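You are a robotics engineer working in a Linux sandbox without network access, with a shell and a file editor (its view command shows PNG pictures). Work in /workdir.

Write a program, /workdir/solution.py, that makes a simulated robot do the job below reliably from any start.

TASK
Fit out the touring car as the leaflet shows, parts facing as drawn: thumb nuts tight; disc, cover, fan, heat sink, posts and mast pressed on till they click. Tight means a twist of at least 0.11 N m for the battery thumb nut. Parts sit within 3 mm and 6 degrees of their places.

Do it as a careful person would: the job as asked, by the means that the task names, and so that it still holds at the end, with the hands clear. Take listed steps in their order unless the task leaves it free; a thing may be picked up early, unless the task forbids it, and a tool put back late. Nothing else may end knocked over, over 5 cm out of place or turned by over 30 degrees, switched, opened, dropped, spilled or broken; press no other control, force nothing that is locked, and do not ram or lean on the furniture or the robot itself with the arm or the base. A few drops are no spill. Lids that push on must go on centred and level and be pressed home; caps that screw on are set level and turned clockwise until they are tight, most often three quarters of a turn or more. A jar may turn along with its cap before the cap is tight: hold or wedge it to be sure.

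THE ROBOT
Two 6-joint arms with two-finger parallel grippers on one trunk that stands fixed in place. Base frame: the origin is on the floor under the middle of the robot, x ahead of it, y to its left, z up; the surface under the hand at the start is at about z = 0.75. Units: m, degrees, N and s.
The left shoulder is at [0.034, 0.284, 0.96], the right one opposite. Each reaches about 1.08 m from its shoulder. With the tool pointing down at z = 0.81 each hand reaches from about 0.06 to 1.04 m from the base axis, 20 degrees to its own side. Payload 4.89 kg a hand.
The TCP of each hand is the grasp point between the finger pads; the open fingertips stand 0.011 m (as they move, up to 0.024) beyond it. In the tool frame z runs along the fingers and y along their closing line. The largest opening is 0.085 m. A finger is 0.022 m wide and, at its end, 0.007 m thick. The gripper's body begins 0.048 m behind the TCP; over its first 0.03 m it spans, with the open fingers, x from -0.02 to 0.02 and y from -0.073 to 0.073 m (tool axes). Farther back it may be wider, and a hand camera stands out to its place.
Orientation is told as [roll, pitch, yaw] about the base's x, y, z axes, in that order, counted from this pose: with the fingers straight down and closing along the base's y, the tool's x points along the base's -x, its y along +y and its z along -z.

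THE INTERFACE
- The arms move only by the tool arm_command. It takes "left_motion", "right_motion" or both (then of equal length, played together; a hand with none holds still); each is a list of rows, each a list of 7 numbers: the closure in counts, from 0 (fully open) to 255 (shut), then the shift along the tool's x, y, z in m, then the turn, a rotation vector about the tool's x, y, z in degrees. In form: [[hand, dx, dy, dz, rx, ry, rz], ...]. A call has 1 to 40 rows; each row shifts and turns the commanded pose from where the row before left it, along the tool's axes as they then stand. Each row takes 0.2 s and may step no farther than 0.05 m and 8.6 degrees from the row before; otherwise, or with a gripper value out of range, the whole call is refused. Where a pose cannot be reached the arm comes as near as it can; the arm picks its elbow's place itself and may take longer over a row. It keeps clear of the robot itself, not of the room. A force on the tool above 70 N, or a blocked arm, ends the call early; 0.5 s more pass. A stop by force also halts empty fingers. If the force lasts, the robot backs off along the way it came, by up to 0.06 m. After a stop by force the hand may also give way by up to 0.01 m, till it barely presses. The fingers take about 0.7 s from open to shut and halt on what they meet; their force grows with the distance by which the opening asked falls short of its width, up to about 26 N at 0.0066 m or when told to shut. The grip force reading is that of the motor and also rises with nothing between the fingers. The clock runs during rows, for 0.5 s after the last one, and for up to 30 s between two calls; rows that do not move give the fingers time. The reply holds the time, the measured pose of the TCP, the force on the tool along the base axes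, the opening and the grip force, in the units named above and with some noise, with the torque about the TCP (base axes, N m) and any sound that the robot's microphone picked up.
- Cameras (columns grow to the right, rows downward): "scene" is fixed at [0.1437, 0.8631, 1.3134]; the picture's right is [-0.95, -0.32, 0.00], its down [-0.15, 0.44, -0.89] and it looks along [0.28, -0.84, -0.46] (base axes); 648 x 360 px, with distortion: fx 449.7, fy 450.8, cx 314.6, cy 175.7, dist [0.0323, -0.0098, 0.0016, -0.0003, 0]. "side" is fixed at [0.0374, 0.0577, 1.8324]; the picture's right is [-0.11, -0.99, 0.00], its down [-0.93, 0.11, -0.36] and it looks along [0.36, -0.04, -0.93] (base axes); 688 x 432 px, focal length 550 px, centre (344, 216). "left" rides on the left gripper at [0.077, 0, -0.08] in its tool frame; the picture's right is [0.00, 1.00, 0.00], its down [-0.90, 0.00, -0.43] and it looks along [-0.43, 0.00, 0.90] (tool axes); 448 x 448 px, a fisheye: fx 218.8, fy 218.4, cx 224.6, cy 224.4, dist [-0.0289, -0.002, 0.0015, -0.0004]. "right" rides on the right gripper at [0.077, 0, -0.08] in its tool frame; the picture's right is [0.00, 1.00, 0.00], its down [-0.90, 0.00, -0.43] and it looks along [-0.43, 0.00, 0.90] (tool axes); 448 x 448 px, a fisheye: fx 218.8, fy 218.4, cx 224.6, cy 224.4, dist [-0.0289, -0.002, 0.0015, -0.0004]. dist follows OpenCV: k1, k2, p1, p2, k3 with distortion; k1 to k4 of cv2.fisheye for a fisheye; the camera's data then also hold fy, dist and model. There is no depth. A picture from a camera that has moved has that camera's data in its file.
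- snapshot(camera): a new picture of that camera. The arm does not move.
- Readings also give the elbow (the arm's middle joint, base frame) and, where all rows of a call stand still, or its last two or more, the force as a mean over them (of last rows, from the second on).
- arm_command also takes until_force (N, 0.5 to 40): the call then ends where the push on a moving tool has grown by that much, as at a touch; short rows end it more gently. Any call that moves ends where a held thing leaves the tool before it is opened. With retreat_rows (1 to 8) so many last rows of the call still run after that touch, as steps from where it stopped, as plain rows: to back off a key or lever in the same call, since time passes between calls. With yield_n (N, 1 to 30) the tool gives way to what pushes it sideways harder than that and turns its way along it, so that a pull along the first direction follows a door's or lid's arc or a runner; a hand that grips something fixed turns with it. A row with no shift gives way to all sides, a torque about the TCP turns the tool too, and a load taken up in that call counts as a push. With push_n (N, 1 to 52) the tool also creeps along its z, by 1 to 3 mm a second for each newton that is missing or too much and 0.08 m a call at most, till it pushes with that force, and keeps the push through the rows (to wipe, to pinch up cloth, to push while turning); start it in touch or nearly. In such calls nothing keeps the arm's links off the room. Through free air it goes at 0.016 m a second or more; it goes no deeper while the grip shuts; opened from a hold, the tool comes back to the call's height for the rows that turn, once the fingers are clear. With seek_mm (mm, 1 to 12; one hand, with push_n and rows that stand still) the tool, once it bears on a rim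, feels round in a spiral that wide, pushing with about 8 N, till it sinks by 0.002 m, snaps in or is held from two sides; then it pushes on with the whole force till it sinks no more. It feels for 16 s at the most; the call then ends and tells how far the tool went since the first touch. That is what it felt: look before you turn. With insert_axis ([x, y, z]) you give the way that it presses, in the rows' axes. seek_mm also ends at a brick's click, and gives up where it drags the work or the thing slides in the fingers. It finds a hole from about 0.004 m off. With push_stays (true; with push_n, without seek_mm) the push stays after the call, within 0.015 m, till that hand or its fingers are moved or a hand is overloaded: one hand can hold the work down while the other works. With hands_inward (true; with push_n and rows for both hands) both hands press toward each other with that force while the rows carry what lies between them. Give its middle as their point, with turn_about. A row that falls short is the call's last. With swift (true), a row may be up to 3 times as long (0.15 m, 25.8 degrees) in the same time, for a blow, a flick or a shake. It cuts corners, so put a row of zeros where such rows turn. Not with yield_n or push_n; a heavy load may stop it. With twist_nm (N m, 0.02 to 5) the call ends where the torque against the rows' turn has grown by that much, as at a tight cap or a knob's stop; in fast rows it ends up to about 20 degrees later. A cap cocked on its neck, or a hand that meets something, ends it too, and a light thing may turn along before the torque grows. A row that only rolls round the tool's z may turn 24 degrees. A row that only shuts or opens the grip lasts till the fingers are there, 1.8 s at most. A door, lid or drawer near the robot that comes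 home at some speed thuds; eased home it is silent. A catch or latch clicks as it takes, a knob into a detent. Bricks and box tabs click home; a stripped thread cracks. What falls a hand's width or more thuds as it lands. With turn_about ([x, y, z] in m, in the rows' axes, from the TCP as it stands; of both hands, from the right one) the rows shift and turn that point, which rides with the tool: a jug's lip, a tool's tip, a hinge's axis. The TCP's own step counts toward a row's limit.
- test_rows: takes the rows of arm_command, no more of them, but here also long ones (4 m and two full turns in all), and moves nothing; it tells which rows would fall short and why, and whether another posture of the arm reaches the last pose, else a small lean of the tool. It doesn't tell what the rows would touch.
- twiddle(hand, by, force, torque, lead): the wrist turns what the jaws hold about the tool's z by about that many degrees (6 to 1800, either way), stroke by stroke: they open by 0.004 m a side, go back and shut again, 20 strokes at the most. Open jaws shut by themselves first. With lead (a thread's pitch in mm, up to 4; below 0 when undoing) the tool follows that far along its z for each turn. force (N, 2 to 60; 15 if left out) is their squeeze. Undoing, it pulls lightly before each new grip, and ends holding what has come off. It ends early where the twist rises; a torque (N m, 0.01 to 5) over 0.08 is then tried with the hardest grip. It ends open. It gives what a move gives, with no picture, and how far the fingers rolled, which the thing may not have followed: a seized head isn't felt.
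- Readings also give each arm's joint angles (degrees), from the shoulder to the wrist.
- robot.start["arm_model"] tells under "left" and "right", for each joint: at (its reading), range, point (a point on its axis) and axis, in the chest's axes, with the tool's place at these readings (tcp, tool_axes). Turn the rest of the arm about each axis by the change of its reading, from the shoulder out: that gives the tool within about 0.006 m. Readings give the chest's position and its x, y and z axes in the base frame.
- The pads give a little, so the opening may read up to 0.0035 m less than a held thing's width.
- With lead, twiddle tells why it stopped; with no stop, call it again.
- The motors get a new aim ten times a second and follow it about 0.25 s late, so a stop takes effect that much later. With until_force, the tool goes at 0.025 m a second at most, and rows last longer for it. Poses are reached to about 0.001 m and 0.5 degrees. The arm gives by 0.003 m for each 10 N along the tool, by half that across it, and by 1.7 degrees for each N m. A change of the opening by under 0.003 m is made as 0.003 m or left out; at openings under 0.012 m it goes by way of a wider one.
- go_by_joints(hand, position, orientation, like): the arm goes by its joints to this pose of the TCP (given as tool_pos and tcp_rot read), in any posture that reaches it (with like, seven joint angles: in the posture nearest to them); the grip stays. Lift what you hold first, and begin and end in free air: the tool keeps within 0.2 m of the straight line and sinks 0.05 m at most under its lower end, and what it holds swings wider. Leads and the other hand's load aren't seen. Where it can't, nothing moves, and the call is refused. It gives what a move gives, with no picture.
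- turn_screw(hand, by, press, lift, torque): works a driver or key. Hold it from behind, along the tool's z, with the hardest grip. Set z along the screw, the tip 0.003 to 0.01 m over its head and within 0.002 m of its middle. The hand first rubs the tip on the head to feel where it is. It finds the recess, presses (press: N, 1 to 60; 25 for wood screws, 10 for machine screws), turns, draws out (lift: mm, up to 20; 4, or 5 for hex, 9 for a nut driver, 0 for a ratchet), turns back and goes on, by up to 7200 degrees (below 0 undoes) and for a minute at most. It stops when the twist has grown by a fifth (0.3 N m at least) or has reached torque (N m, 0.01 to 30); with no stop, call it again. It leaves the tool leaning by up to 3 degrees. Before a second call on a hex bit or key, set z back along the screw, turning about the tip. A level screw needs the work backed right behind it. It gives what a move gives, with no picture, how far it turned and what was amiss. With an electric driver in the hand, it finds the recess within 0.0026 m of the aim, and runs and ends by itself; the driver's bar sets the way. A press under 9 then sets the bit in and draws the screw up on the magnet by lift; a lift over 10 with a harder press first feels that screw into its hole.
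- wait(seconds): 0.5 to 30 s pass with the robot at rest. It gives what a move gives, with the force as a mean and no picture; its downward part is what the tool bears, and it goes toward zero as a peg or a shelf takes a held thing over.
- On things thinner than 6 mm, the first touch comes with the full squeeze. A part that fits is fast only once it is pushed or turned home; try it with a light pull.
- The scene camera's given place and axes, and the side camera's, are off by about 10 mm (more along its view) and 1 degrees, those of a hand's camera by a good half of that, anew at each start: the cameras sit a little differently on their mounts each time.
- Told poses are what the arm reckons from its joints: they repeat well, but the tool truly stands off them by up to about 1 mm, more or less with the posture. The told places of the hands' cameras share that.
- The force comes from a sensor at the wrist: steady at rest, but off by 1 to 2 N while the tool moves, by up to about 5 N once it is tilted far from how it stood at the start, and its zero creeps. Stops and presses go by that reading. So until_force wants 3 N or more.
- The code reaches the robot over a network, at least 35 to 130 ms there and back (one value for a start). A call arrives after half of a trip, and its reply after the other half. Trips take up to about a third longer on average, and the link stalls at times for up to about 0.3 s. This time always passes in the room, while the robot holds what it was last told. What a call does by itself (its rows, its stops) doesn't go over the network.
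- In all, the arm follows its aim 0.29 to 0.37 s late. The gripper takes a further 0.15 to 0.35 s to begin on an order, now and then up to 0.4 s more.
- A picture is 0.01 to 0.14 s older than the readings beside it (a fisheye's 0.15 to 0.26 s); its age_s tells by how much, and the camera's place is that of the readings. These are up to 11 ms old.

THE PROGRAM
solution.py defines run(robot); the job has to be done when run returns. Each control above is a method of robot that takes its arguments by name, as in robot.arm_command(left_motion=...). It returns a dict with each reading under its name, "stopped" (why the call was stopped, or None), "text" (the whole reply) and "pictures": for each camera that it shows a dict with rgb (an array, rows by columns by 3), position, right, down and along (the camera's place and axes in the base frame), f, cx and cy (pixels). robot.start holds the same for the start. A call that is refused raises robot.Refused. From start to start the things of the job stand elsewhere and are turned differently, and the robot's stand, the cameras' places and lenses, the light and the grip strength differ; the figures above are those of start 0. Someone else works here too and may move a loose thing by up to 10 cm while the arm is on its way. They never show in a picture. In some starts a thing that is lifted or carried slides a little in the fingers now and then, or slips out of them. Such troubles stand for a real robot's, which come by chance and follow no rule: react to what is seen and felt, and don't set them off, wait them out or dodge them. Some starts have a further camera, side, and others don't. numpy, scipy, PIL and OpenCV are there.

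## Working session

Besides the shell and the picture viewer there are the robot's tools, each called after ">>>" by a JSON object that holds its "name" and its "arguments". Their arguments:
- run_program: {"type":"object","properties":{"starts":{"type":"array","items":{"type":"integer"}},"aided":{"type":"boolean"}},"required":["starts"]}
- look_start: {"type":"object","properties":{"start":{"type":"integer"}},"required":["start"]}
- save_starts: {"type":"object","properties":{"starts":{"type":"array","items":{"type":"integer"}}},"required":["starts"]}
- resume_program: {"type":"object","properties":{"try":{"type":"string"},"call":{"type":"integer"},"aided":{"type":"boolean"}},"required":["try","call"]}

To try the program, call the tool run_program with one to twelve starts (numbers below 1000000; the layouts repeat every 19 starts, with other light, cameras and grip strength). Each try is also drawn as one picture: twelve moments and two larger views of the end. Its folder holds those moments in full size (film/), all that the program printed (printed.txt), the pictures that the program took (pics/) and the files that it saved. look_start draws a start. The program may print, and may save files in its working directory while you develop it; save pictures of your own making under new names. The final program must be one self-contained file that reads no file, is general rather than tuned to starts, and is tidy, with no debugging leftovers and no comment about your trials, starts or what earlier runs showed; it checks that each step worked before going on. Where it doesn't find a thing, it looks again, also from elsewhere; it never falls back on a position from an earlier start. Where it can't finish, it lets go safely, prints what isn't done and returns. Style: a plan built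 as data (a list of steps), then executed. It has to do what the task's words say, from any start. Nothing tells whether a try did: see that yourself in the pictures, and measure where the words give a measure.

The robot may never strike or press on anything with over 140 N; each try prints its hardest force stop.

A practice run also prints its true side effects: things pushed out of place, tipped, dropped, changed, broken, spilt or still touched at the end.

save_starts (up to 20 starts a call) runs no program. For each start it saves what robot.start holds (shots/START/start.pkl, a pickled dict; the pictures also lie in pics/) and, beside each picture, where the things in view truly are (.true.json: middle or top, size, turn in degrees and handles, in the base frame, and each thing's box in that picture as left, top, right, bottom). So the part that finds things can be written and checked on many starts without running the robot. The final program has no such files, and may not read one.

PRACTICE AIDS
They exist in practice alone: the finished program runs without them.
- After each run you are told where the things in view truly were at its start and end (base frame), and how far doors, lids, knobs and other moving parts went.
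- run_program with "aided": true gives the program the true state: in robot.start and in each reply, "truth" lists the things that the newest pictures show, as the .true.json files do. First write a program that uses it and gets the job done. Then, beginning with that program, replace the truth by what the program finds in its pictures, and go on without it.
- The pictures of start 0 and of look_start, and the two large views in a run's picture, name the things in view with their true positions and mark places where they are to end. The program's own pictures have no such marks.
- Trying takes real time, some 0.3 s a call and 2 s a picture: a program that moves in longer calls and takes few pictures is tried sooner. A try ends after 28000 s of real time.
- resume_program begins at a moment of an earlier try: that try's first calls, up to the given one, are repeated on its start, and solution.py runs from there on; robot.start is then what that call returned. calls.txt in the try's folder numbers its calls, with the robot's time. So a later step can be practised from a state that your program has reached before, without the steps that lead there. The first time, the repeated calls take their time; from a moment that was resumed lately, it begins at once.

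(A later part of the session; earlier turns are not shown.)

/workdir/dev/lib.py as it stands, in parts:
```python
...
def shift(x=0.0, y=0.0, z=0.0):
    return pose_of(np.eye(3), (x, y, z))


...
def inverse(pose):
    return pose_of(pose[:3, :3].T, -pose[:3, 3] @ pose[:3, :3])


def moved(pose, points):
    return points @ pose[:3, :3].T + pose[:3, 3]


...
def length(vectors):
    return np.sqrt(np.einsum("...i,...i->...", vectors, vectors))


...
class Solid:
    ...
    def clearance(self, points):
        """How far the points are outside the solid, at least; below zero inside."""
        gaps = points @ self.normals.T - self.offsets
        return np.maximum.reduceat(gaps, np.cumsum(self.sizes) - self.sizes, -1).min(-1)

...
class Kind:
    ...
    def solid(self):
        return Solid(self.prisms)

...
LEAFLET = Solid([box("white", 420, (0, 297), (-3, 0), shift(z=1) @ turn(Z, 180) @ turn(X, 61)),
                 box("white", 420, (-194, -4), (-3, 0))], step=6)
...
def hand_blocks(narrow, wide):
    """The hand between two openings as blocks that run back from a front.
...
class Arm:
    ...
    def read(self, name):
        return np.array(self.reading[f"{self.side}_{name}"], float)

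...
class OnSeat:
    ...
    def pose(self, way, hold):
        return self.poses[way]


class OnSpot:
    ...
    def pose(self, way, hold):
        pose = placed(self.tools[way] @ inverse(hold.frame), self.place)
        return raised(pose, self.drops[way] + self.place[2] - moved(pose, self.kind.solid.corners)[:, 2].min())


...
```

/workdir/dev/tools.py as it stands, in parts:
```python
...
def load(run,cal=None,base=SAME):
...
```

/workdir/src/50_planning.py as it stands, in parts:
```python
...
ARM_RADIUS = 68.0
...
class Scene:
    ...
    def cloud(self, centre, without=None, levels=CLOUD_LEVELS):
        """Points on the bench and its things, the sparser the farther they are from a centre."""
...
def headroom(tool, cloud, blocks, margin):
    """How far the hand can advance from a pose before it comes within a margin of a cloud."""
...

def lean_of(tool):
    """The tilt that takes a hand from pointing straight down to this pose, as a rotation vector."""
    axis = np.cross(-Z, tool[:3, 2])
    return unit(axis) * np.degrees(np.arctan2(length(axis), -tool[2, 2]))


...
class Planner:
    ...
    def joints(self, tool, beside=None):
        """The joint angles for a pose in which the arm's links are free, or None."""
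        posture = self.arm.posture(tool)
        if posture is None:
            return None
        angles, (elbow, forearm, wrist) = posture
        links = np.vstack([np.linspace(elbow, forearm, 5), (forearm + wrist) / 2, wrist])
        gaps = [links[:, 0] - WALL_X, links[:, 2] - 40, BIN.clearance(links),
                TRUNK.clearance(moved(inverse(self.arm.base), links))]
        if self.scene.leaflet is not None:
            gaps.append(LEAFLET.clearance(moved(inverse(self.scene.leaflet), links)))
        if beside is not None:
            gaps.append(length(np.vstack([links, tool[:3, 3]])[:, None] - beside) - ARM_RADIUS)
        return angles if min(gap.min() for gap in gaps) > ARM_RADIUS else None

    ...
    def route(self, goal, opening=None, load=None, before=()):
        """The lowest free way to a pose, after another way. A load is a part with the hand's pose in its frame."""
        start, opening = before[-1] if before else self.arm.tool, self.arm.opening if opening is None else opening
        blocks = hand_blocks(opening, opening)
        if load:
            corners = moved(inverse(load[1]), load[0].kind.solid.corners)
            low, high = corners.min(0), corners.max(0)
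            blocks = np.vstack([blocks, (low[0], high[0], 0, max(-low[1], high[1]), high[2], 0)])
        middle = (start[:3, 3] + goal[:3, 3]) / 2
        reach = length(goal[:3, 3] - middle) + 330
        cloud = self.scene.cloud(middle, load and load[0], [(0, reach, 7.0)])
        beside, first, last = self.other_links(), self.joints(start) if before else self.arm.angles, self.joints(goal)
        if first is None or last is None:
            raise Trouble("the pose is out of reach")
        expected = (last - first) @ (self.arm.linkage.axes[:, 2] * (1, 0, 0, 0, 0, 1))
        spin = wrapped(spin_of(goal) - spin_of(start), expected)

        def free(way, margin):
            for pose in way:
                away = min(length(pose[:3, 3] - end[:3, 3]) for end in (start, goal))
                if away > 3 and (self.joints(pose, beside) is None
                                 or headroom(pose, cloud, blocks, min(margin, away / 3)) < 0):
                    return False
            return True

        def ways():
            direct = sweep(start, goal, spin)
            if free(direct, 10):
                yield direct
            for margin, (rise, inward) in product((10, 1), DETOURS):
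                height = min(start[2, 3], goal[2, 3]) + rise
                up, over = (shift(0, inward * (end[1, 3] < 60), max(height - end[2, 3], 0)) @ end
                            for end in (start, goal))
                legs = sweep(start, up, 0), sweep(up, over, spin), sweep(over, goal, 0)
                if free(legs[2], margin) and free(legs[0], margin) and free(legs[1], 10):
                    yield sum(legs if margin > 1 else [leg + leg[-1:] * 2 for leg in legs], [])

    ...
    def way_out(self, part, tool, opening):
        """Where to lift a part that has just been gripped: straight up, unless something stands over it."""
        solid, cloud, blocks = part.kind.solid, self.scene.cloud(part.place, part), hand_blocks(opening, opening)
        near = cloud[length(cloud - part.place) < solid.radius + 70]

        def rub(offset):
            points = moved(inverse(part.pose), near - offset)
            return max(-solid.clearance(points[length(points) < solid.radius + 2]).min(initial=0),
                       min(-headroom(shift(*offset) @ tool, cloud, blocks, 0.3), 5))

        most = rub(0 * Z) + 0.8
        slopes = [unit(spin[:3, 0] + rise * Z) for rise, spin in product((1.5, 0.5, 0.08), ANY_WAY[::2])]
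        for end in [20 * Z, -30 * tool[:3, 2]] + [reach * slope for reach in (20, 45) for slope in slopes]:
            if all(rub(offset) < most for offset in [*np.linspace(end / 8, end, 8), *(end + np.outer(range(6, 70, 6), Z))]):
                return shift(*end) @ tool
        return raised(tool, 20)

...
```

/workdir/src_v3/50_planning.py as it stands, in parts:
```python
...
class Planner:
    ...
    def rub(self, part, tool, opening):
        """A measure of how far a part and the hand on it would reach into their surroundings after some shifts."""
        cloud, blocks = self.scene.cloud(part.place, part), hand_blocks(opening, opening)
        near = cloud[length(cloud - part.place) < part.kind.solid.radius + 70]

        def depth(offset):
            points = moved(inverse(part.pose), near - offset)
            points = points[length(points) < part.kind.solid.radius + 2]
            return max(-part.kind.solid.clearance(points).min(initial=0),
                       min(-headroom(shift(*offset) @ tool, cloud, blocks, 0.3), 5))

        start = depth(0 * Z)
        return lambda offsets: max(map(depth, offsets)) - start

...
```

```bash
cd /workdir && cat > tmp/ed.py <<'E'
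def sub(f,a,b):
    s=open('/workdir/src/'+f).read(); assert s.count(a)==1,(f,a[:60],s.count(a)); open('/workdir/src/'+f,'w').write(s.replace(a,b))
def cut(f,a,b,new=''):
    s=open('/workdir/src/'+f).read(); i=s.index(a); j=s.index(b,i) if b else len(s); open('/workdir/src/'+f,'w').write(s[:i]+new+s[j:])
E
PYTHONPATH=tmp python3 - <<'E'
from ed import *
cut('50_planning.py','        if load:\n','        middle = (start')
cut('50_planning.py','        def free(way, margin):','        def ways():','''        def is_clear(pose, margin):
            return (self.joints(pose, beside) is not None and headroom(pose, cloud, blocks, margin) >= 0
                    and (not load or gap(load[0].kind.solid, pose @ inverse(load[1]), cloud) >= margin))

        def free(way, margin):
            aways = [min(length(pose[:3, 3] - end[:3, 3]) for end in (start, goal)) for pose in way]
            return all(away <= 3 or is_clear(pose, min(margin, away / 3)) for pose, away in zip(way, aways))

''')
sub('50_planning.py','def lean_of(tool):','''def gap(solid, pose, cloud):
    """How far a solid stays from a cloud, up to 10 mm; below zero if it reaches into it."""
    near = cloud[length(cloud - pose[:3, 3]) < solid.radius + 10]
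    return solid.clearance(moved(inverse(pose), near)).min(initial=10)


def lean_of(tool):''')
cut('50_planning.py','        solid, cloud, blocks = part.kind.solid','        most = rub','''        cloud, blocks = self.scene.cloud(part.place, part), hand_blocks(opening, opening)

        def rub(offset):
            return max(0, -gap(part.kind.solid, shift(*offset) @ part.pose, cloud),
                       min(-headroom(shift(*offset) @ tool, cloud, blocks, 0.3), 5))

''')
sub('50_planning.py',"gaps.append(LEAFLET","gaps.append(LEAFLET")
sub('50_planning.py',"return angles if min(gap.min() for gap in gaps) > ARM_RADIUS else None","return angles if min(map(np.min, gaps)) > ARM_RADIUS else None")
E
./all2 tmp/grip.py "16 0 2" "14 5 7" 2>&1 | cut -c1-900
```

```text
16 38s 24m spee(88)B >c3.2 28/45 w34+10/10(15) c0.7 0/0 w32+10/10 | cove(1) >c4.5 14/15 w37+4/10(0) c0.2 0/0 w29+10/10 | foam(0)BB >c0.8 15/15 w36+10/10(0) c2.3 0/0 w36+10/10 e10 | tran(2) >c0.5 2/0 w17+10/10(0) c1.2 0/0 w24+10/10 | batt(9)BB c1.1 8/15 w47+10/10 | bump(1) c4.9 1/0 w27+7/7 e4 | post(89) c8.0 29/60 w13+4/7 e4 | post(87) c5.7 57/30 w13+4/10 e4 | post(89) c7.5 29/60 w13+4/7 e4 | post(90) c8.4 30/60 w13+4/4 e4
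0 31s 22m rece(38) >c2.0 19/30 w30+10/10(0) c0.7 0/0 w22+10/10 | heat(179) >c19.4 29/60 w26+7/10(90) c4.4 45/45 w26+10/10 | post(90) c6.3 45/45 w13+7/10 e4 | post(89) c8.0 29/60 w13+4/7 e4 | post(89) c5.7 44/45 w13+7/10 e4 | post(89) c5.5 59/30 w13+7/10 e4
2 28s 22m moto(105) >c8.4 30/60 w60+4/10(15) c1.2 15/0 w60+10/10 | post(90) >c30.1 0/0 w7+10/10(90) c6.0 45/45 w13+7/10 e4 6s | post(89) c7.0 29/60 w13+7/7 e4 | post(89) c7.8 29/60 w13+4/7 e4
14 38s 25m moto(112) >c7.7 22/60 w60+10/10(30) c1.4 30/0 w60+10/10 | rece(1) >c0.1 1/0 w30+10/10(0) c0.7 0/0 w22+10/10 | disc(179) >c38.2 1/0 w20+10/10(180) >c21.2 60/30 w20+4/10(90) c8.0 30/60 w20+4/4 11s | foam(37) >c5.1 54/45 w36+7/10(0) c2.3 0/0 w36+10/10 e10 | post(89) c5.8 44/45 w13+7/10 e4 | post(89) c8.0 29/60 w13+4/7 e4 | post(89) c7.7 44/45 w13+7/4 e4
5 23s 22m serv(90) >c2.1 30/60 w40+10/10(0) c0.1 0/0 w20+10/10 | tran(3) >c0.7 3/0 w17+10/10(0) c1.2 0/0 w24+10/10 | post(90) c10.4 30/60 w13+4/4 e4 | post(89) >c7.1 44/45 w13+4/7(0) c0.7 0/0 w7+10/10
7 35s 26m spee(1) >c1.2 16/15 w34+10/10(0) c0.7 0/0 w32+10/10 | tran(88) >c4.3 13/45 w17+10/10(30) c1.2 0/0 w24+10/10 | post(88) >c28.6 2/0 w13+10/10(90) c6.0 45/45 w13+7/10 e4 5s | post(92) >c28.8 2/0 w13+10/10(90) c6.0 45/45 w13+7/10 e4 5s | post(89) >c30.0 1/0 w46+10/10(90) c10.3 30/60 w13+7/4 e4 | post(89) >c6.3 59/30 w13+7/4(0) c0.7 0/0 w7+10/10
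```

>>> {"name": "run_program", "arguments": {"starts": [23,25,27,29,30,32,34,36,31,28,33,3], "aided": true}}

```text
start 23: the program ran to its end; ended at 2489 s after 1376 calls; force stops 0; side effects: none; picture: runs/016_start23/film.png
truly, at the start (base frame, m): car servo middle [0.794, 0.317, 0.786], turned 91.0 degrees; car receiver middle [0.663, 0.277, 0.774], turned 87.0 degrees; car speed controller middle [0.491, 0.143, 0.776], turned -79.0 degrees; car motor middle [0.494, -0.272, 0.784], turned 115.0 degrees; race battery middle [0.483, -0.182, 0.777], turned -5.0 degrees; battery strap middle [0.65, -0.417, 0.772], turned 0.0 degrees; foam bumper middle [0.466, 0.024, 0.759], turned -2.0 degrees; bumper plate middle [0.557, -0.048, 0.772], turned -57.0 degrees; lap transponder middle [0.798, -0.455, 0.756], turned -169.0 degrees; servo disc middle [0.794, 0.179, 0.77], turned -66.0 degrees; receiver cover middle [0.755, 0.242, 0.772], turned 6.0 degrees; cooling fan middle [0.597, 0.054, 0.771], turned -70.0 degrees; motor heat sink middle [0.526, -0.41, 0.774], turned 66.0 degrees; battery thumb nut middle [0.587, -0.171, 0.771], turned -134.0 degrees; battery thumb nut middle [0.71, -0.351, 0.771], turned -16.0 degrees; body shell post middle [0.579, 0.289, 0.773], turned 12.0 degrees
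truly, at the end (base frame, m): car servo middle [0.657, 0.046, 0.815], turned -90.0 degrees; car receiver middle [0.657, -0.004, 0.803], turned 90.0 degrees; car speed controller middle [0.657, -0.051, 0.805], turned -90.0 degrees; car motor middle [0.666, -0.098, 0.813], turned -90.0 degrees; race battery middle [0.726, -0.025, 0.807], turned -90.0 degrees; battery strap middle [0.726, -0.025, 0.826], turned 90.0 degrees; foam bumper middle [0.692, 0.167, 0.804], turned -90.0 degrees; bumper plate middle [0.692, 0.159, 0.819], turned -90.0 degrees; lap transponder middle [0.729, 0.06, 0.801], turned -90.0 degrees; servo disc middle [0.657, 0.056, 0.835], turned -56.0 degrees; receiver cover middle [0.657, -0.004, 0.809], turned -90.0 degrees; cooling fan middle [0.657, -0.051, 0.819], turned -180.0 degrees; motor heat sink middle [0.661, -0.098, 0.83], turned 90.0 degrees; battery thumb nut middle [0.726, 0.035, 0.829], turned -135.0 degrees; battery thumb nut middle [0.726, -0.085, 0.829], turned -7.0 degrees; body shell post middle [0.721, -0.175, 0.865], turned 14.0 degrees

start 25: the program ran to its end; ended at 1766 s after 974 calls; force stops 0; side effects: none; picture: runs/016_start25/film.png
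truly, at the start (base frame, m): car servo middle [0.557, 0.372, 0.786], turned -61.0 degrees; car receiver middle [0.373, 0.171, 0.758], turned -175.0 degrees; car speed controller middle [0.712, 0.27, 0.771], turned -53.0 degrees; car motor middle [0.354, -0.012, 0.768], turned -7.0 degrees; race battery middle [0.552, -0.364, 0.772], turned -101.0 degrees; battery strap middle [0.66, -0.129, 0.772], turned -157.0 degrees; foam bumper middle [0.425, 0.225, 0.775], turned 0.0 degrees; bumper plate middle [0.422, 0.086, 0.772], turned -45.0 degrees; lap transponder middle [0.488, -0.36, 0.756], turned 151.0 degrees; servo disc middle [0.738, 0.417, 0.754], turned -19.0 degrees; receiver cover middle [0.729, 0.354, 0.756], turned -159.0 degrees; cooling fan middle [0.525, 0.42, 0.771], turned -90.0 degrees; motor heat sink middle [0.715, -0.213, 0.766], turned 171.0 degrees; battery thumb nut middle [0.505, -0.107, 0.771], turned -164.0 degrees; battery thumb nut middle [0.632, -0.313, 0.771], turned 96.0 degrees; body shell post middle [0.455, 0.347, 0.773], turned 121.0 degrees
truly, at the end (base frame, m): car servo middle [0.557, 0.146, 0.815], turned -90.0 degrees; car receiver middle [0.557, 0.096, 0.803], turned -90.0 degrees; car speed controller middle [0.557, 0.049, 0.805], turned -90.0 degrees; car motor middle [0.566, 0.002, 0.813], turned -90.0 degrees; race battery middle [0.626, 0.075, 0.807], turned -90.0 degrees; battery strap middle [0.626, 0.075, 0.826], turned -90.0 degrees; foam bumper middle [0.592, 0.267, 0.804], turned -90.0 degrees; bumper plate middle [0.592, 0.259, 0.819], turned 90.0 degrees; lap transponder middle [0.629, 0.16, 0.801], turned 91.0 degrees; servo disc middle [0.557, 0.156, 0.836], turned -72.0 degrees; receiver cover middle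 [0.557, 0.096, 0.809], turned 90.0 degrees; cooling fan middle [0.557, 0.049, 0.819], turned -90.0 degrees; motor heat sink middle [0.561, 0.002, 0.83], turned -89.0 degrees; battery thumb nut middle [0.626, 0.135, 0.829], turned 135.0 degrees; battery thumb nut middle [0.626, 0.015, 0.829], turned 119.0 degrees; body shell post middle [0.622, 0.259, 0.839], turned 50.0 degrees

start 27: the program ran to its end; ended at 2235 s after 1239 calls; force stops 0; side effects: none; picture: runs/016_start27/film.png
truly, at the start (base frame, m): car servo middle [0.759, 0.195, 0.77], turned 103.0 degrees; car receiver middle [0.667, 0.262, 0.774], turned -10.0 degrees; car speed controller middle [0.451, -0.066, 0.776], turned -162.0 degrees; car motor middle [0.676, -0.279, 0.784], turned 108.0 degrees; race battery middle [0.476, -0.518, 0.762], turned 161.0 degrees; battery strap middle [0.556, -0.296, 0.772], turned 116.0 degrees; foam bumper middle [0.476, 0.055, 0.775], turned -96.0 degrees; bumper plate middle [0.367, 0.072, 0.756], turned -6.0 degrees; lap transponder middle [0.477, -0.376, 0.772], turned 148.0 degrees; servo disc middle [0.714, 0.19, 0.754], turned 34.0 degrees; receiver cover middle [0.721, 0.06, 0.764], turned -58.0 degrees; cooling fan middle [0.372, 0.233, 0.755], turned 19.0 degrees; motor heat sink middle [0.398, -0.256, 0.774], turned 94.0 degrees; battery thumb nut middle [0.483, -0.224, 0.771], turned -65.0 degrees; battery thumb nut middle [0.726, -0.459, 0.755], turned -89.0 degrees; body shell post middle [0.451, 0.178, 0.773], turned -85.0 degrees
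truly, at the end (base frame, m): car servo middle [0.558, -0.003, 0.815], turned -90.0 degrees; car receiver middle [0.557, -0.054, 0.803], turned -90.0 degrees; car speed controller middle [0.557, -0.1, 0.805], turned -90.0 degrees; car motor middle [0.566, -0.147, 0.813], turned -90.0 degrees; race battery middle [0.626, -0.075, 0.807], turned -90.0 degrees; battery strap middle [0.626, -0.074, 0.826], turned 90.0 degrees; foam bumper middle [0.594, 0.117, 0.804], turned -90.0 degrees; bumper plate middle [0.593, 0.109, 0.819], turned -90.0 degrees; lap transponder middle [0.63, 0.01, 0.801], turned -90.0 degrees; servo disc middle [0.558, 0.007, 0.836], turned 10.0 degrees; receiver cover middle [0.557, -0.053, 0.809], turned -90.0 degrees; cooling fan middle [0.557, -0.1, 0.819], turned -90.0 degrees; motor heat sink middle [0.561, -0.147, 0.83], turned 90.0 degrees; battery thumb nut middle [0.626, -0.015, 0.829], turned -62.0 degrees; battery thumb nut middle [0.626, -0.135, 0.829], turned -105.0 degrees; body shell post middle [0.621, -0.225, 0.865], turned -27.0 degrees

start 29: the program ran to its end; ended at 2138 s after 1129 calls; force stops 0; side effects: none; picture: runs/016_start29/film.png
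truly, at the start (base frame, m): car servo middle [0.841, 0.097, 0.77], turned -178.0 degrees; car receiver middle [0.785, -0.163, 0.774], turned 2.0 degrees; car speed controller middle [0.828, -0.016, 0.76], turned -64.0 degrees; car motor middle [0.569, -0.562, 0.768], turned -172.0 degrees; race battery middle [0.733, -0.463, 0.778], turned 103.0 degrees; battery strap middle [0.666, -0.302, 0.772], turned -3.0 degrees; foam bumper middle [0.492, -0.023, 0.775], turned 0.0 degrees; bumper plate middle [0.573, -0.108, 0.772], turned 83.0 degrees; lap transponder middle [0.456, -0.426, 0.756], turned -39.0 degrees; servo disc middle [0.657, 0.085, 0.77], turned 42.0 degrees; receiver cover middle [0.75, 0.179, 0.772], turned -22.0 degrees; cooling fan middle [0.473, 0.114, 0.762], turned -168.0 degrees; motor heat sink middle [0.466, -0.314, 0.758], turned 21.0 degrees; battery thumb nut middle [0.598, -0.355, 0.771], turned 125.0 degrees; battery thumb nut middle [0.512, -0.429, 0.771], turned -21.0 degrees; body shell post middle [0.577, 0.107, 0.773], turned -2.0 degrees
truly, at the end (base frame, m): car servo middle [0.657, -0.053, 0.815], turned -90.0 degrees; car receiver middle [0.657, -0.103, 0.803], turned 90.0 degrees; car speed controller middle [0.657, -0.15, 0.805], turned 90.0 degrees; car motor middle [0.666, -0.197, 0.813], turned -90.0 degrees; race battery middle [0.726, -0.124, 0.807], turned -90.0 degrees; battery strap middle [0.726, -0.125, 0.826], turned 90.0 degrees; foam bumper middle [0.693, 0.067, 0.804], turned -90.0 degrees; bumper plate middle [0.693, 0.06, 0.819], turned 90.0 degrees; lap transponder middle [0.729, -0.04, 0.801], turned 90.0 degrees; servo disc middle [0.657, -0.043, 0.836], turned 42.0 degrees; receiver cover middle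 [0.657, -0.104, 0.809], turned -90.0 degrees; cooling fan middle [0.657, -0.15, 0.819], turned -180.0 degrees; motor heat sink middle [0.661, -0.197, 0.83], turned 90.0 degrees; battery thumb nut middle [0.726, -0.064, 0.829], turned 98.0 degrees; battery thumb nut middle [0.726, -0.184, 0.829], turned 28.0 degrees; body shell post middle [0.722, 0.06, 0.839], turned 87.0 degrees

start 30: the program ran to its end; ended at 2327 s after 1390 calls; force stops 0; side effects: none; picture: runs/016_start30/film.png
truly, at the start (base frame, m): car servo middle [0.671, 0.2, 0.77], turned 78.0 degrees; car receiver middle [0.321, 0.363, 0.758], turned -20.0 degrees; car speed controller middle [0.662, 0.128, 0.769], turned -91.0 degrees; car motor middle [0.635, -0.36, 0.768], turned 55.0 degrees; race battery middle [0.489, -0.276, 0.778], turned -91.0 degrees; battery strap middle [0.359, -0.199, 0.772], turned -87.0 degrees; foam bumper middle [0.381, 0.24, 0.775], turned 88.0 degrees; bumper plate middle [0.429, 0.082, 0.772], turned -56.0 degrees; lap transponder middle [0.399, -0.297, 0.772], turned -4.0 degrees; servo disc middle [0.424, 0.153, 0.77], turned 55.0 degrees; receiver cover middle [0.661, 0.307, 0.767], turned 69.0 degrees; cooling fan middle [0.688, 0.385, 0.755], turned 137.0 degrees; motor heat sink middle [0.324, -0.077, 0.766], turned 37.0 degrees; battery thumb nut middle [0.468, -0.127, 0.771], turned -115.0 degrees; battery thumb nut middle [0.31, 0.011, 0.755], turned -88.0 degrees; body shell post middle [0.457, 0.313, 0.773], turned 18.0 degrees
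truly, at the end (base frame, m): car servo middle [0.507, 0.147, 0.815], turned -90.0 degrees; car receiver middle [0.507, 0.096, 0.803], turned -90.0 degrees; car speed controller middle [0.507, 0.05, 0.805], turned -90.0 degrees; car motor middle [0.759, -0.561, 0.768], turned -71.0 degrees; race battery middle [0.576, 0.075, 0.807], turned -90.0 degrees; battery strap middle [0.575, 0.075, 0.826], turned -90.0 degrees; foam bumper middle [0.569, 0.334, 0.775], turned 90.0 degrees; bumper plate middle [0.429, 0.082, 0.772], turned -56.0 degrees; lap transponder middle [0.579, 0.16, 0.801], turned 91.0 degrees; servo disc middle [0.507, 0.157, 0.836], turned 60.0 degrees; receiver cover middle [0.507, 0.096, 0.809], turned 91.0 degrees; cooling fan middle [0.507, 0.05, 0.819], turned 91.0 degrees; motor heat sink middle [0.325, -0.077, 0.766], turned 37.0 degrees; battery thumb nut middle [0.576, 0.135, 0.829], turned -152.0 degrees; battery thumb nut middle [0.576, 0.015, 0.829], turned -118.0 degrees; body shell post middle [0.515, -0.075, 0.865], turned -58.0 degrees

start 32: the program ran to its end; ended at 1910 s after 1012 calls; force stops 0; side effects: none; picture: runs/016_start32/film.png
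truly, at the start (base frame, m): car servo middle [0.463, 0.331, 0.77], turned 40.0 degrees; car receiver middle [0.818, 0.216, 0.758], turned -85.0 degrees; car speed controller middle [0.744, 0.333, 0.776], turned -20.0 degrees; car motor middle [0.655, -0.269, 0.784], turned 173.0 degrees; race battery middle [0.818, -0.331, 0.774], turned -69.0 degrees; battery strap middle [0.509, -0.104, 0.772], turned -122.0 degrees; foam bumper middle [0.54, 0.2, 0.775], turned -65.0 degrees; bumper plate middle [0.547, 0.024, 0.772], turned 116.0 degrees; lap transponder middle [0.79, -0.187, 0.772], turned 38.0 degrees; servo disc middle [0.68, 0.418, 0.77], turned -29.0 degrees; receiver cover middle [0.829, 0.319, 0.756], turned -113.0 degrees; cooling fan middle [0.627, 0.305, 0.771], turned -77.0 degrees; motor heat sink middle [0.67, -0.365, 0.758], turned -120.0 degrees; battery thumb nut middle [0.588, -0.125, 0.771], turned -93.0 degrees; battery thumb nut middle [0.534, -0.359, 0.755], turned -150.0 degrees; body shell post middle [0.569, 0.307, 0.773], turned 26.0 degrees
truly, at the end (base frame, m): car servo middle [0.657, 0.146, 0.815], turned -90.0 degrees; car receiver middle [0.657, 0.096, 0.803], turned -90.0 degrees; car speed controller middle [0.657, 0.049, 0.805], turned -90.0 degrees; car motor middle [0.666, 0.002, 0.813], turned -90.0 degrees; race battery middle [0.726, 0.075, 0.807], turned -90.0 degrees; battery strap middle [0.726, 0.075, 0.826], turned -90.0 degrees; foam bumper middle [0.693, 0.267, 0.804], turned -90.0 degrees; bumper plate middle [0.692, 0.258, 0.819], turned 90.0 degrees; lap transponder middle [0.729, 0.16, 0.801], turned 90.0 degrees; servo disc middle [0.657, 0.156, 0.836], turned -37.0 degrees; receiver cover middle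 [0.657, 0.096, 0.809], turned -90.0 degrees; cooling fan middle [0.657, 0.049, 0.819], turned -90.0 degrees; motor heat sink middle [0.661, 0.002, 0.83], turned -90.0 degrees; battery thumb nut middle [0.726, 0.135, 0.829], turned -135.0 degrees; battery thumb nut middle [0.726, 0.015, 0.829], turned -79.0 degrees; body shell post middle [0.662, 0.259, 0.839], turned 90.0 degrees

start 34: the program ran to its end; ended at 1842 s after 1030 calls; force stops 0; side effects: none; picture: runs/016_start34/film.png
truly, at the start (base frame, m): car servo middle [0.788, 0.093, 0.77], turned 18.0 degrees; car receiver middle [0.73, 0.191, 0.774], turned 120.0 degrees; car speed controller middle [0.543, -0.05, 0.776], turned 109.0 degrees; car motor middle [0.846, -0.302, 0.768], turned 169.0 degrees; race battery middle [0.444, -0.377, 0.778], turned 180.0 degrees; battery strap middle [0.443, -0.184, 0.772], turned 57.0 degrees; foam bumper middle [0.434, 0.11, 0.774], turned -60.0 degrees; bumper plate middle [0.647, 0.21, 0.772], turned -167.0 degrees; lap transponder middle [0.657, -0.211, 0.772], turned -89.0 degrees; servo disc middle [0.727, 0.288, 0.77], turned 121.0 degrees; receiver cover middle [0.645, 0.32, 0.772], turned -90.0 degrees; cooling fan middle [0.784, 0.291, 0.755], turned 168.0 degrees; motor heat sink middle [0.613, -0.306, 0.774], turned -166.0 degrees; battery thumb nut middle [0.577, -0.223, 0.771], turned 92.0 degrees; battery thumb nut middle [0.746, -0.172, 0.771], turned 29.0 degrees; body shell post middle [0.529, 0.212, 0.773], turned 116.0 degrees
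truly, at the end (base frame, m): car servo middle [0.607, 0.047, 0.815], turned -90.0 degrees; car receiver middle [0.607, -0.004, 0.803], turned 90.0 degrees; car speed controller middle [0.607, -0.05, 0.805], turned 90.0 degrees; car motor middle [0.616, -0.099, 0.813], turned -90.0 degrees; race battery middle [0.676, -0.025, 0.807], turned -90.0 degrees; battery strap middle [0.677, -0.025, 0.826], turned 90.0 degrees; foam bumper middle [0.643, 0.167, 0.804], turned -90.0 degrees; bumper plate middle [0.643, 0.159, 0.819], turned -90.0 degrees; lap transponder middle [0.679, 0.06, 0.801], turned -90.0 degrees; servo disc middle [0.607, 0.057, 0.836], turned 91.0 degrees; receiver cover middle [0.607, -0.004, 0.809], turned -90.0 degrees; cooling fan middle [0.607, -0.05, 0.819], turned 90.0 degrees; motor heat sink middle [0.611, -0.098, 0.83], turned -90.0 degrees; battery thumb nut middle [0.676, -0.085, 0.829], turned 105.0 degrees; battery thumb nut middle [0.676, 0.035, 0.829], turned 2.0 degrees; body shell post middle [0.613, 0.159, 0.839], turned 87.0 degrees

start 36: the program ran to its end; ended at 3102 s after 1767 calls; force stops 0; side effects: car post is still touched; picture: runs/016_start36/film.png
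truly, at the start (base frame, m): car servo middle [0.828, 0.407, 0.76], turned -2.0 degrees; car receiver middle [0.825, 0.248, 0.758], turned -61.0 degrees; car speed controller middle [0.461, 0.169, 0.76], turned 143.0 degrees; car motor middle [0.694, -0.372, 0.768], turned 78.0 degrees; race battery middle [0.596, -0.372, 0.771], turned 98.0 degrees; battery strap middle [0.66, -0.211, 0.772], turned 105.0 degrees; foam bumper middle [0.534, 0.252, 0.775], turned 178.0 degrees; bumper plate middle [0.53, 0.024, 0.772], turned 171.0 degrees; lap transponder middle [0.532, -0.094, 0.772], turned 7.0 degrees; servo disc middle [0.495, 0.387, 0.77], turned -66.0 degrees; receiver cover middle [0.766, 0.255, 0.772], turned 1.0 degrees; cooling fan middle [0.603, 0.115, 0.771], turned -53.0 degrees; motor heat sink middle [0.518, -0.268, 0.774], turned 44.0 degrees; battery thumb nut middle [0.599, -0.114, 0.771], turned 51.0 degrees; battery thumb nut middle [0.484, -0.167, 0.757], turned -91.0 degrees; body shell post middle [0.614, 0.385, 0.773], turned -12.0 degrees
truly, at the end (base frame, m): car servo middle [0.656, 0.172, 0.818], turned -93.0 degrees; car receiver middle [0.653, 0.122, 0.806], turned -93.0 degrees; car speed controller middle [0.651, 0.076, 0.808], turned 87.0 degrees; car motor middle [0.658, 0.027, 0.816], turned -93.0 degrees; race battery middle [0.597, -0.373, 0.771], turned 98.0 degrees; battery strap middle [0.66, -0.211, 0.772], turned 105.0 degrees; foam bumper middle [0.646, 0.336, 0.784], turned 177.0 degrees; bumper plate middle [0.53, 0.024, 0.772], turned 171.0 degrees; lap transponder middle [0.558, -0.185, 0.772], turned -1.0 degrees; servo disc middle [0.656, 0.182, 0.839], turned -78.0 degrees; receiver cover middle [0.653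, 0.122, 0.812], turned -94.0 degrees; cooling fan middle [0.651, 0.076, 0.822], turned -2.0 degrees; motor heat sink middle [0.653, 0.028, 0.833], turned 87.0 degrees; battery thumb nut middle [0.599, -0.114, 0.771], turned 51.0 degrees; battery thumb nut middle [0.484, -0.167, 0.757], turned -91.0 degrees; body shell post middle [0.615, 0.385, 0.773], turned -12.0 degrees

start 31: the program ran to its end; ended at 3102 s after 1437 calls; force stops 0; side effects: car nut is still touched; picture: runs/016_start31/film.png
truly, at the start (base frame, m): car servo middle [0.441, 0.228, 0.76], turned 65.0 degrees; car receiver middle [0.839, 0.051, 0.758], turned -79.0 degrees; car speed controller middle [0.77, 0.153, 0.776], turned -4.0 degrees; car motor middle [0.868, -0.29, 0.768], turned 164.0 degrees; race battery middle [0.719, -0.513, 0.772], turned 52.0 degrees; battery strap middle [0.511, -0.238, 0.772], turned -109.0 degrees; foam bumper middle [0.529, 0.051, 0.775], turned -53.0 degrees; bumper plate middle [0.464, -0.074, 0.756], turned 4.0 degrees; lap transponder middle [0.445, -0.262, 0.756], turned 60.0 degrees; servo disc middle [0.856, 0.179, 0.754], turned -65.0 degrees; receiver cover middle [0.775, 0.252, 0.772], turned -86.0 degrees; cooling fan middle [0.478, 0.156, 0.762], turned -97.0 degrees; motor heat sink middle [0.795, -0.389, 0.774], turned 57.0 degrees; battery thumb nut middle [0.638, -0.235, 0.771], turned 83.0 degrees; battery thumb nut middle [0.79, -0.28, 0.773], turned 152.0 degrees; body shell post middle [0.588, 0.235, 0.773], turned -104.0 degrees
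truly, at the end (base frame, m): car servo middle [0.657, -0.003, 0.815], turned -90.0 degrees; car receiver middle [0.657, -0.054, 0.803], turned -90.0 degrees; car speed controller middle [0.657, -0.1, 0.805], turned -90.0 degrees; car motor middle [0.667, -0.15, 0.813], turned -90.0 degrees; race battery middle [0.726, -0.075, 0.807], turned -90.0 degrees; battery strap middle [0.726, -0.075, 0.826], turned -90.0 degrees; foam bumper middle [0.692, 0.117, 0.804], turned -90.0 degrees; bumper plate middle [0.692, 0.109, 0.819], turned 90.0 degrees; lap transponder middle [0.729, 0.01, 0.801], turned 90.0 degrees; servo disc middle [0.657, 0.007, 0.836], turned -102.0 degrees; receiver cover middle [0.657, -0.054, 0.809], turned -90.0 degrees; cooling fan middle [0.657, -0.1, 0.819], turned -180.0 degrees; motor heat sink middle [0.663, -0.151, 0.83], turned 90.0 degrees; battery thumb nut middle [0.726, -0.015, 0.829], turned 55.0 degrees; battery thumb nut middle [0.726, -0.135, 0.829], turned 9.0 degrees; body shell post middle [0.589, 0.235, 0.773], turned -104.0 degrees

start 28: the program ran to its end; ended at 1792 s after 1006 calls; force stops 0; side effects: none; picture: runs/016_start28/film.png
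truly, at the start (base frame, m): car servo middle [0.695, 0.319, 0.77], turned 43.0 degrees; car receiver middle [0.692, 0.136, 0.758], turned -65.0 degrees; car speed controller middle [0.68, 0.223, 0.766], turned -105.0 degrees; car motor middle [0.467, -0.227, 0.784], turned -180.0 degrees; race battery middle [0.354, -0.297, 0.778], turned 125.0 degrees; battery strap middle [0.38, -0.143, 0.772], turned -111.0 degrees; foam bumper middle [0.323, 0.228, 0.768], turned -178.0 degrees; bumper plate middle [0.399, -0.007, 0.772], turned -154.0 degrees; lap transponder middle [0.297, -0.151, 0.756], turned 75.0 degrees; servo disc middle [0.317, 0.323, 0.754], turned 162.0 degrees; receiver cover middle [0.483, 0.365, 0.772], turned -116.0 degrees; cooling fan middle [0.434, 0.171, 0.771], turned 1.0 degrees; motor heat sink middle [0.676, -0.337, 0.758], turned 47.0 degrees; battery thumb nut middle [0.467, -0.18, 0.771], turned 103.0 degrees; battery thumb nut middle [0.68, -0.12, 0.755], turned 90.0 degrees; body shell post middle [0.42, 0.29, 0.789], turned -90.0 degrees
truly, at the end (base frame, m): car servo middle [0.507, 0.097, 0.815], turned -90.0 degrees; car receiver middle [0.507, 0.045, 0.803], turned -90.0 degrees; car speed controller middle [0.507, -0.001, 0.805], turned 90.0 degrees; car motor middle [0.516, -0.048, 0.813], turned -90.0 degrees; race battery middle [0.576, 0.025, 0.807], turned -90.0 degrees; battery strap middle [0.576, 0.024, 0.826], turned -90.0 degrees; foam bumper middle [0.543, 0.216, 0.804], turned -90.0 degrees; bumper plate middle [0.542, 0.208, 0.819], turned -90.0 degrees; lap transponder middle [0.579, 0.109, 0.801], turned 90.0 degrees; servo disc middle [0.507, 0.107, 0.836], turned 97.0 degrees; receiver cover middle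 [0.507, 0.045, 0.809], turned -90.0 degrees; cooling fan middle [0.507, -0.001, 0.819], turned -90.0 degrees; motor heat sink middle [0.511, -0.049, 0.83], turned 90.0 degrees; battery thumb nut middle [0.576, -0.035, 0.829], turned 117.0 degrees; battery thumb nut middle [0.576, 0.085, 0.829], turned 98.0 degrees; body shell post middle [0.513, 0.208, 0.839], turned -121.0 degrees

start 33: the program ran to its end; ended at 2128 s after 1224 calls; force stops 0; side effects: none; picture: runs/016_start33/film.png
truly, at the start (base frame, m): car servo middle [0.549, 0.301, 0.786], turned -156.0 degrees; car receiver middle [0.622, 0.01, 0.774], turned -90.0 degrees; car speed controller middle [0.316, 0.317, 0.76], turned -145.0 degrees; car motor middle [0.717, -0.335, 0.768], turned 119.0 degrees; race battery middle [0.347, -0.401, 0.778], turned 132.0 degrees; battery strap middle [0.351, -0.215, 0.772], turned -139.0 degrees; foam bumper middle [0.329, 0.084, 0.769], turned 5.0 degrees; bumper plate middle [0.346, -0.042, 0.772], turned 139.0 degrees; lap transponder middle [0.528, -0.44, 0.756], turned 111.0 degrees; servo disc middle [0.674, 0.054, 0.754], turned 84.0 degrees; receiver cover middle [0.444, 0.159, 0.772], turned -35.0 degrees; cooling fan middle [0.681, 0.294, 0.755], turned 172.0 degrees; motor heat sink middle [0.468, -0.471, 0.758], turned -54.0 degrees; battery thumb nut middle [0.45, -0.231, 0.771], turned 54.0 degrees; battery thumb nut middle [0.579, -0.452, 0.755], turned -46.0 degrees; body shell post middle [0.42, 0.24, 0.789], turned -90.0 degrees
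truly, at the end (base frame, m): car servo middle [0.507, 0.047, 0.815], turned -90.0 degrees; car receiver middle [0.506, -0.004, 0.803], turned -90.0 degrees; car speed controller middle [0.507, -0.05, 0.805], turned 90.0 degrees; car motor middle [0.515, -0.098, 0.813], turned -90.0 degrees; race battery middle [0.576, -0.025, 0.807], turned -90.0 degrees; battery strap middle [0.576, -0.025, 0.826], turned -90.0 degrees; foam bumper middle [0.544, 0.167, 0.804], turned -90.0 degrees; bumper plate middle [0.543, 0.159, 0.819], turned 90.0 degrees; lap transponder middle [0.579, 0.06, 0.801], turned 90.0 degrees; servo disc middle [0.507, 0.057, 0.836], turned -109.0 degrees; receiver cover middle [0.507, -0.004, 0.809], turned -90.0 degrees; cooling fan middle [0.507, -0.05, 0.819], turned 90.0 degrees; motor heat sink middle [0.511, -0.098, 0.83], turned -90.0 degrees; battery thumb nut middle [0.576, 0.035, 0.829], turned 11.0 degrees; battery thumb nut middle [0.576, -0.085, 0.829], turned -2.0 degrees; body shell post middle [0.514, -0.175, 0.865], turned 178.0 degrees

start 3: the program ran to its end; ended at 1388 s after 900 calls; force stops 0; side effects: none; picture: runs/016_start3/film.png
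truly, at the start (base frame, m): car servo middle [0.842, 0.066, 0.77], turned 94.0 degrees; car receiver middle [0.449, -0.005, 0.758], turned -124.0 degrees; car speed controller middle [0.775, 0.181, 0.776], turned -27.0 degrees; car motor middle [0.457, -0.241, 0.768], turned -162.0 degrees; race battery middle [0.799, -0.356, 0.778], turned 10.0 degrees; battery strap middle [0.556, -0.191, 0.772], turned 94.0 degrees; foam bumper middle [0.479, 0.207, 0.769], turned -179.0 degrees; bumper plate middle [0.482, 0.052, 0.769], turned -108.0 degrees; lap transponder middle [0.667, -0.437, 0.758], turned -10.0 degrees; servo disc middle [0.746, 0.261, 0.77], turned 92.0 degrees; receiver cover middle [0.833, 0.152, 0.756], turned -29.0 degrees; cooling fan middle [0.826, 0.254, 0.755], turned 168.0 degrees; motor heat sink middle [0.509, -0.358, 0.774], turned -75.0 degrees; battery thumb nut middle [0.599, -0.236, 0.771], turned -73.0 degrees; battery thumb nut middle [0.477, -0.312, 0.755], turned -161.0 degrees; body shell post middle [0.554, 0.292, 0.773], turned 10.0 degrees
truly, at the end (base frame, m): car servo middle [0.657, 0.047, 0.815], turned -90.0 degrees; car receiver middle [0.657, -0.004, 0.803], turned 90.0 degrees; car speed controller middle [0.657, -0.05, 0.805], turned -90.0 degrees; car motor middle [0.666, -0.098, 0.813], turned -90.0 degrees; race battery middle [0.799, -0.356, 0.778], turned 10.0 degrees; battery strap middle [0.556, -0.191, 0.772], turned 94.0 degrees; foam bumper middle [0.692, 0.167, 0.804], turned -90.0 degrees; bumper plate middle [0.692, 0.159, 0.819], turned -90.0 degrees; lap transponder middle [0.667, -0.437, 0.758], turned -10.0 degrees; servo disc middle [0.657, 0.057, 0.835], turned 82.0 degrees; receiver cover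 middle [0.657, -0.004, 0.809], turned -90.0 degrees; cooling fan middle [0.657, -0.05, 0.819], turned 90.0 degrees; motor heat sink middle [0.661, -0.098, 0.83], turned -90.0 degrees; battery thumb nut middle [0.599, -0.236, 0.771], turned -73.0 degrees; battery thumb nut middle [0.477, -0.312, 0.755], turned -161.0 degrees; body shell post middle [0.721, -0.175, 0.865], turned -174.0 degrees
solution.py:2163: UserWarning: Gimbal lock detected. Setting third angle to zero since it is not possible to uniquely determine all angles.
  self.move()
```

```bash
cd /workdir; for s in 23 25 27 29 30 32 34 36 31 28 33 3; do echo "== $s: $(grep -c ' pop' runs/016_start$s/log.txt) pops; $(tail -1 runs/016_start$s/log.txt)"; awk '/^[0-9]+ [0-9]+ [a-z]/{name=$3" "$4} /TROUBLE|GAVE UP|RESULT|EXCEPTION|halted|missing \[.+\]/{print "  "name": "substr($0,1,110)}' runs/016_start$s/log.txt | head -22; done
```

```text
== 23: 0 pops; 1376 2489 end cpu 194 ['407728', '281368']
  speed controller: 220 341   TROUBLE it did not go in 
  heat sink: 377 576   TROUBLE the right arm did not arrive: it fell short 
  disc : 548 824   TROUBLE the left arm did not arrive: it fell short 
  foam bumper: 570 856   TROUBLE the fingers met something on their way to it 
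  foam bumper: 594 892   TROUBLE the fingers did not close on it 
  strap : 886 1377   TROUBLE the fingers did not close on it 
  thumb nut: 1005 1708   TROUBLE it did not come free 
  thumb nut: 1097 2006   TROUBLE it did not come free 
  post : 1275 2326   TROUBLE the left arm did not arrive: it fell short 
  post : 1338 2416   TROUBLE the pose is out of reach 
  post : 1376 2489 RESULT all parts are fitted
== 25: 0 pops; 974 1766 end cpu 147 ['407508', '285184']
  heat sink: 299 423   TROUBLE the right arm did not arrive: it fell short 
  cover : 367 518   TROUBLE the left arm did not arrive: it fell short 
  disc : 401 569   TROUBLE the left arm did not arrive: it fell short 
  post : 950 1729   TROUBLE the left arm did not arrive: it fell short 
  post : 952 1732   TROUBLE the left arm did not arrive: it fell short 
  post : 974 1766 RESULT all parts are fitted
== 27: 1 pops; 1239 2235 end cpu 170 ['408036', '296964']
  heat sink: 302 474   TROUBLE the right arm did not arrive: it fell short 
  foam bumper: 458 710   TROUBLE it did not come free 
  foam bumper: 484 749   TROUBLE it did not come free 
  foam bumper: 510 781   TROUBLE it did not come free 
  foam bumper: 536 821   TROUBLE it did not come free 
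  battery : 679 1048   TROUBLE the right arm did not arrive: stopped in row 4 (right hand): the held thing left the tool; 
  post : 1121 2068   TROUBLE the left arm did not arrive: stopped in row 7 (left hand): the held thing left the tool; t
  post : 1239 2235 RESULT all parts are fitted
== 29: 0 pops; 1129 2138 end cpu 165 ['404224', '256312']
  motor : 122 185   TROUBLE the fingers did not close on it 
  battery : 599 943   TROUBLE it did not go in 
  post : 1092 2069   TROUBLE the left arm did not arrive: it fell short 
  post : 1129 2138 RESULT all parts are fitted
== 30: 0 pops; 1390 2327 end cpu 185 ['408840', '284176']
  motor : 128 185   TROUBLE the right arm did not arrive: stopped in row 16 (right hand): the held thing left the tool; 
  motor : 224 315   TROUBLE the right camera cannot get a view of it 
  motor : 228 318   TROUBLE the right camera cannot get a view of it 
  motor : 232 321   TROUBLE the right camera cannot get a view of it 
  motor : 236 324   TROUBLE the right camera cannot get a view of it 
  motor : 240 328   TROUBLE the right camera cannot get a view of it 
  motor : 244 331   TROUBLE the right camera cannot get a view of it 
  motor : 245 332   GAVE UP
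  cover : 464 675   TROUBLE the left arm did not arrive: it fell short 
  foam bumper: 1038 1441   GAVE UP
  post : 1390 2327 RESULT not done: the motor at x = -73, y = 32 mm on the car
  post : 1390 2327 RESULT not done: the heat sink at x = -73, y = 32 mm on the car
  post : 1390 2327 RESULT not done: the foam bumper at x = 191.6, y = 0 mm on the car
  post : 1390 2327 RESULT not done: the bumper plate at x = 184, y = 0 mm on the car
  post : 1390 2327 RESULT not done: the post at x = 184, y = 30 mm on the car
  post : 1390 2327 RESULT not done: the post at x = 184, y = -30 mm on the car
== 32: 0 pops; 1012 1910 end cpu 146 ['408096', '341272']
  cover : 396 589   TROUBLE the left arm did not arrive: it fell short 
  post : 1012 1910 RESULT all parts are fitted
== 34: 0 pops; 1030 1842 end cpu 149 ['409168', '287240']
  fan : 366 528   TROUBLE the left arm did not arrive: it fell short 
  battery : 541 793   TROUBLE the right arm did not arrive: stopped in row 4 (right hand): the held thing left the tool; t
  post : 1030 1842 RESULT all parts are fitted
== 36: 0 pops; 1767 3102 end cpu 221 ['407676', '269236']
  cover : 446 690   TROUBLE the fingers did not close on it 
  foam bumper: 586 956   TROUBLE it did not go in 
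  foam bumper: 630 1050   TROUBLE it did not go in 
  foam bumper: 703 1164   TROUBLE it did not go in 
  foam bumper: 746 1236   TROUBLE it did not go in 
  foam bumper: 819 1345   TROUBLE it did not go in 
  foam bumper: 862 1417   TROUBLE it did not go in 
  foam bumper: 936 1544   TROUBLE it did not go in 
  foam bumper: 937 1545   GAVE UP
  transponder : 983 1651   TROUBLE it did not go in 
  transponder : 1027 1735   TROUBLE it did not go in 
  transponder : 1072 1821   TROUBLE it did not go in 
  transponder : 1117 1915   TROUBLE it did not go in 
  transponder : 1162 2009   TROUBLE it did not go in 
  transponder : 1206 2100   TROUBLE it did not go in 
  transponder : 1281 2230   TROUBLE it did not go in 
  transponder : 1282 2233   GAVE UP
  battery : 1326 2336   TROUBLE it did not go in 
  battery : 1371 2435   TROUBLE it did not go in 
  battery : 1393 2462   TROUBLE the fingers met something on their way to it 
  battery : 1438 2568   TROUBLE it did not go in 
  battery : 1483 2668   TROUBLE it did not go in 
== 31: 0 pops; 1437 3102 end cpu 198 ['401796', '278580']
  heat sink: 429 643   TROUBLE the right arm did not arrive: it fell short 
  heat sink: 448 669   TROUBLE the right arm did not arrive: it fell short 
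  heat sink: 493 730   TROUBLE it did not come free 
  heat sink: 513 764   TROUBLE the left arm did not arrive: it fell short 
  heat sink: 533 792   TROUBLE the left arm did not arrive: it fell short 
  heat sink: 552 819   TROUBLE the left arm did not arrive: it fell short 
  fan : 626 926   TROUBLE the left arm did not arrive: it fell short 
  disc : 716 1070   TROUBLE the left arm did not arrive: it fell short 
  thumb nut: 1229 2024   TROUBLE it did not come free 
  halted : 1437 3102 halted
== 28: 0 pops; 1006 1792 end cpu 145 ['408344', '337460']
  fan : 396 578   TROUBLE the left arm did not arrive: it fell short 
  post : 1006 1792 RESULT all parts are fitted
== 33: 0 pops; 1224 2128 end cpu 170 ['407924', '331444']
  servo : 327 478   TROUBLE it did not go in 
  servo : 354 512   TROUBLE the left arm did not arrive: stopped in row 6 (left hand): the held thing left the tool; the
  heat sink: 512 732   TROUBLE the right arm did not arrive: it fell short 
  post : 1224 2128 RESULT all parts are fitted
== 3: 1 pops; 900 1388 end cpu 153 ['355484', '243400']
  missing ['transponder']: 65 72 missing ['transponder']
  motor : 107 190   TROUBLE it did not go in 
  cover : 428 636   TROUBLE the left arm did not arrive: it fell short 
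  disc : 462 688   TROUBLE the left arm did not arrive: it fell short 
  transponder : 565 841   TROUBLE the left hand has no room to grip it 
  transponder : 569 858   TROUBLE the left camera cannot get a view of it 
  transponder : 573 860   TROUBLE the left camera cannot get a view of it 
  transponder : 577 863   TROUBLE the left camera cannot get a view of it 
  transponder : 581 866   TROUBLE the left camera cannot get a view of it 
  transponder : 585 869   TROUBLE the left camera cannot get a view of it 
  transponder : 589 872   TROUBLE the left camera cannot get a view of it 
  transponder : 590 873   GAVE UP
  battery : 590 873   TROUBLE the left camera cannot get a view of it 
  battery : 591 875   TROUBLE the left camera cannot get a view of it 
  battery : 592 876   TROUBLE the left camera cannot get a view of it 
  battery : 593 877   TROUBLE the left camera cannot get a view of it 
  battery : 594 879   TROUBLE the left camera cannot get a view of it 
  battery : 595 880   TROUBLE the left camera cannot get a view of it 
  battery : 596 882   TROUBLE the left camera cannot get a view of it 
  battery : 597 883   GAVE UP
  post : 900 1388 RESULT not done: the transponder at x = 85, y = -36 mm on the car
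  post : 900 1388 RESULT not done: the battery at x = 0, y = -33 mm on the car
```

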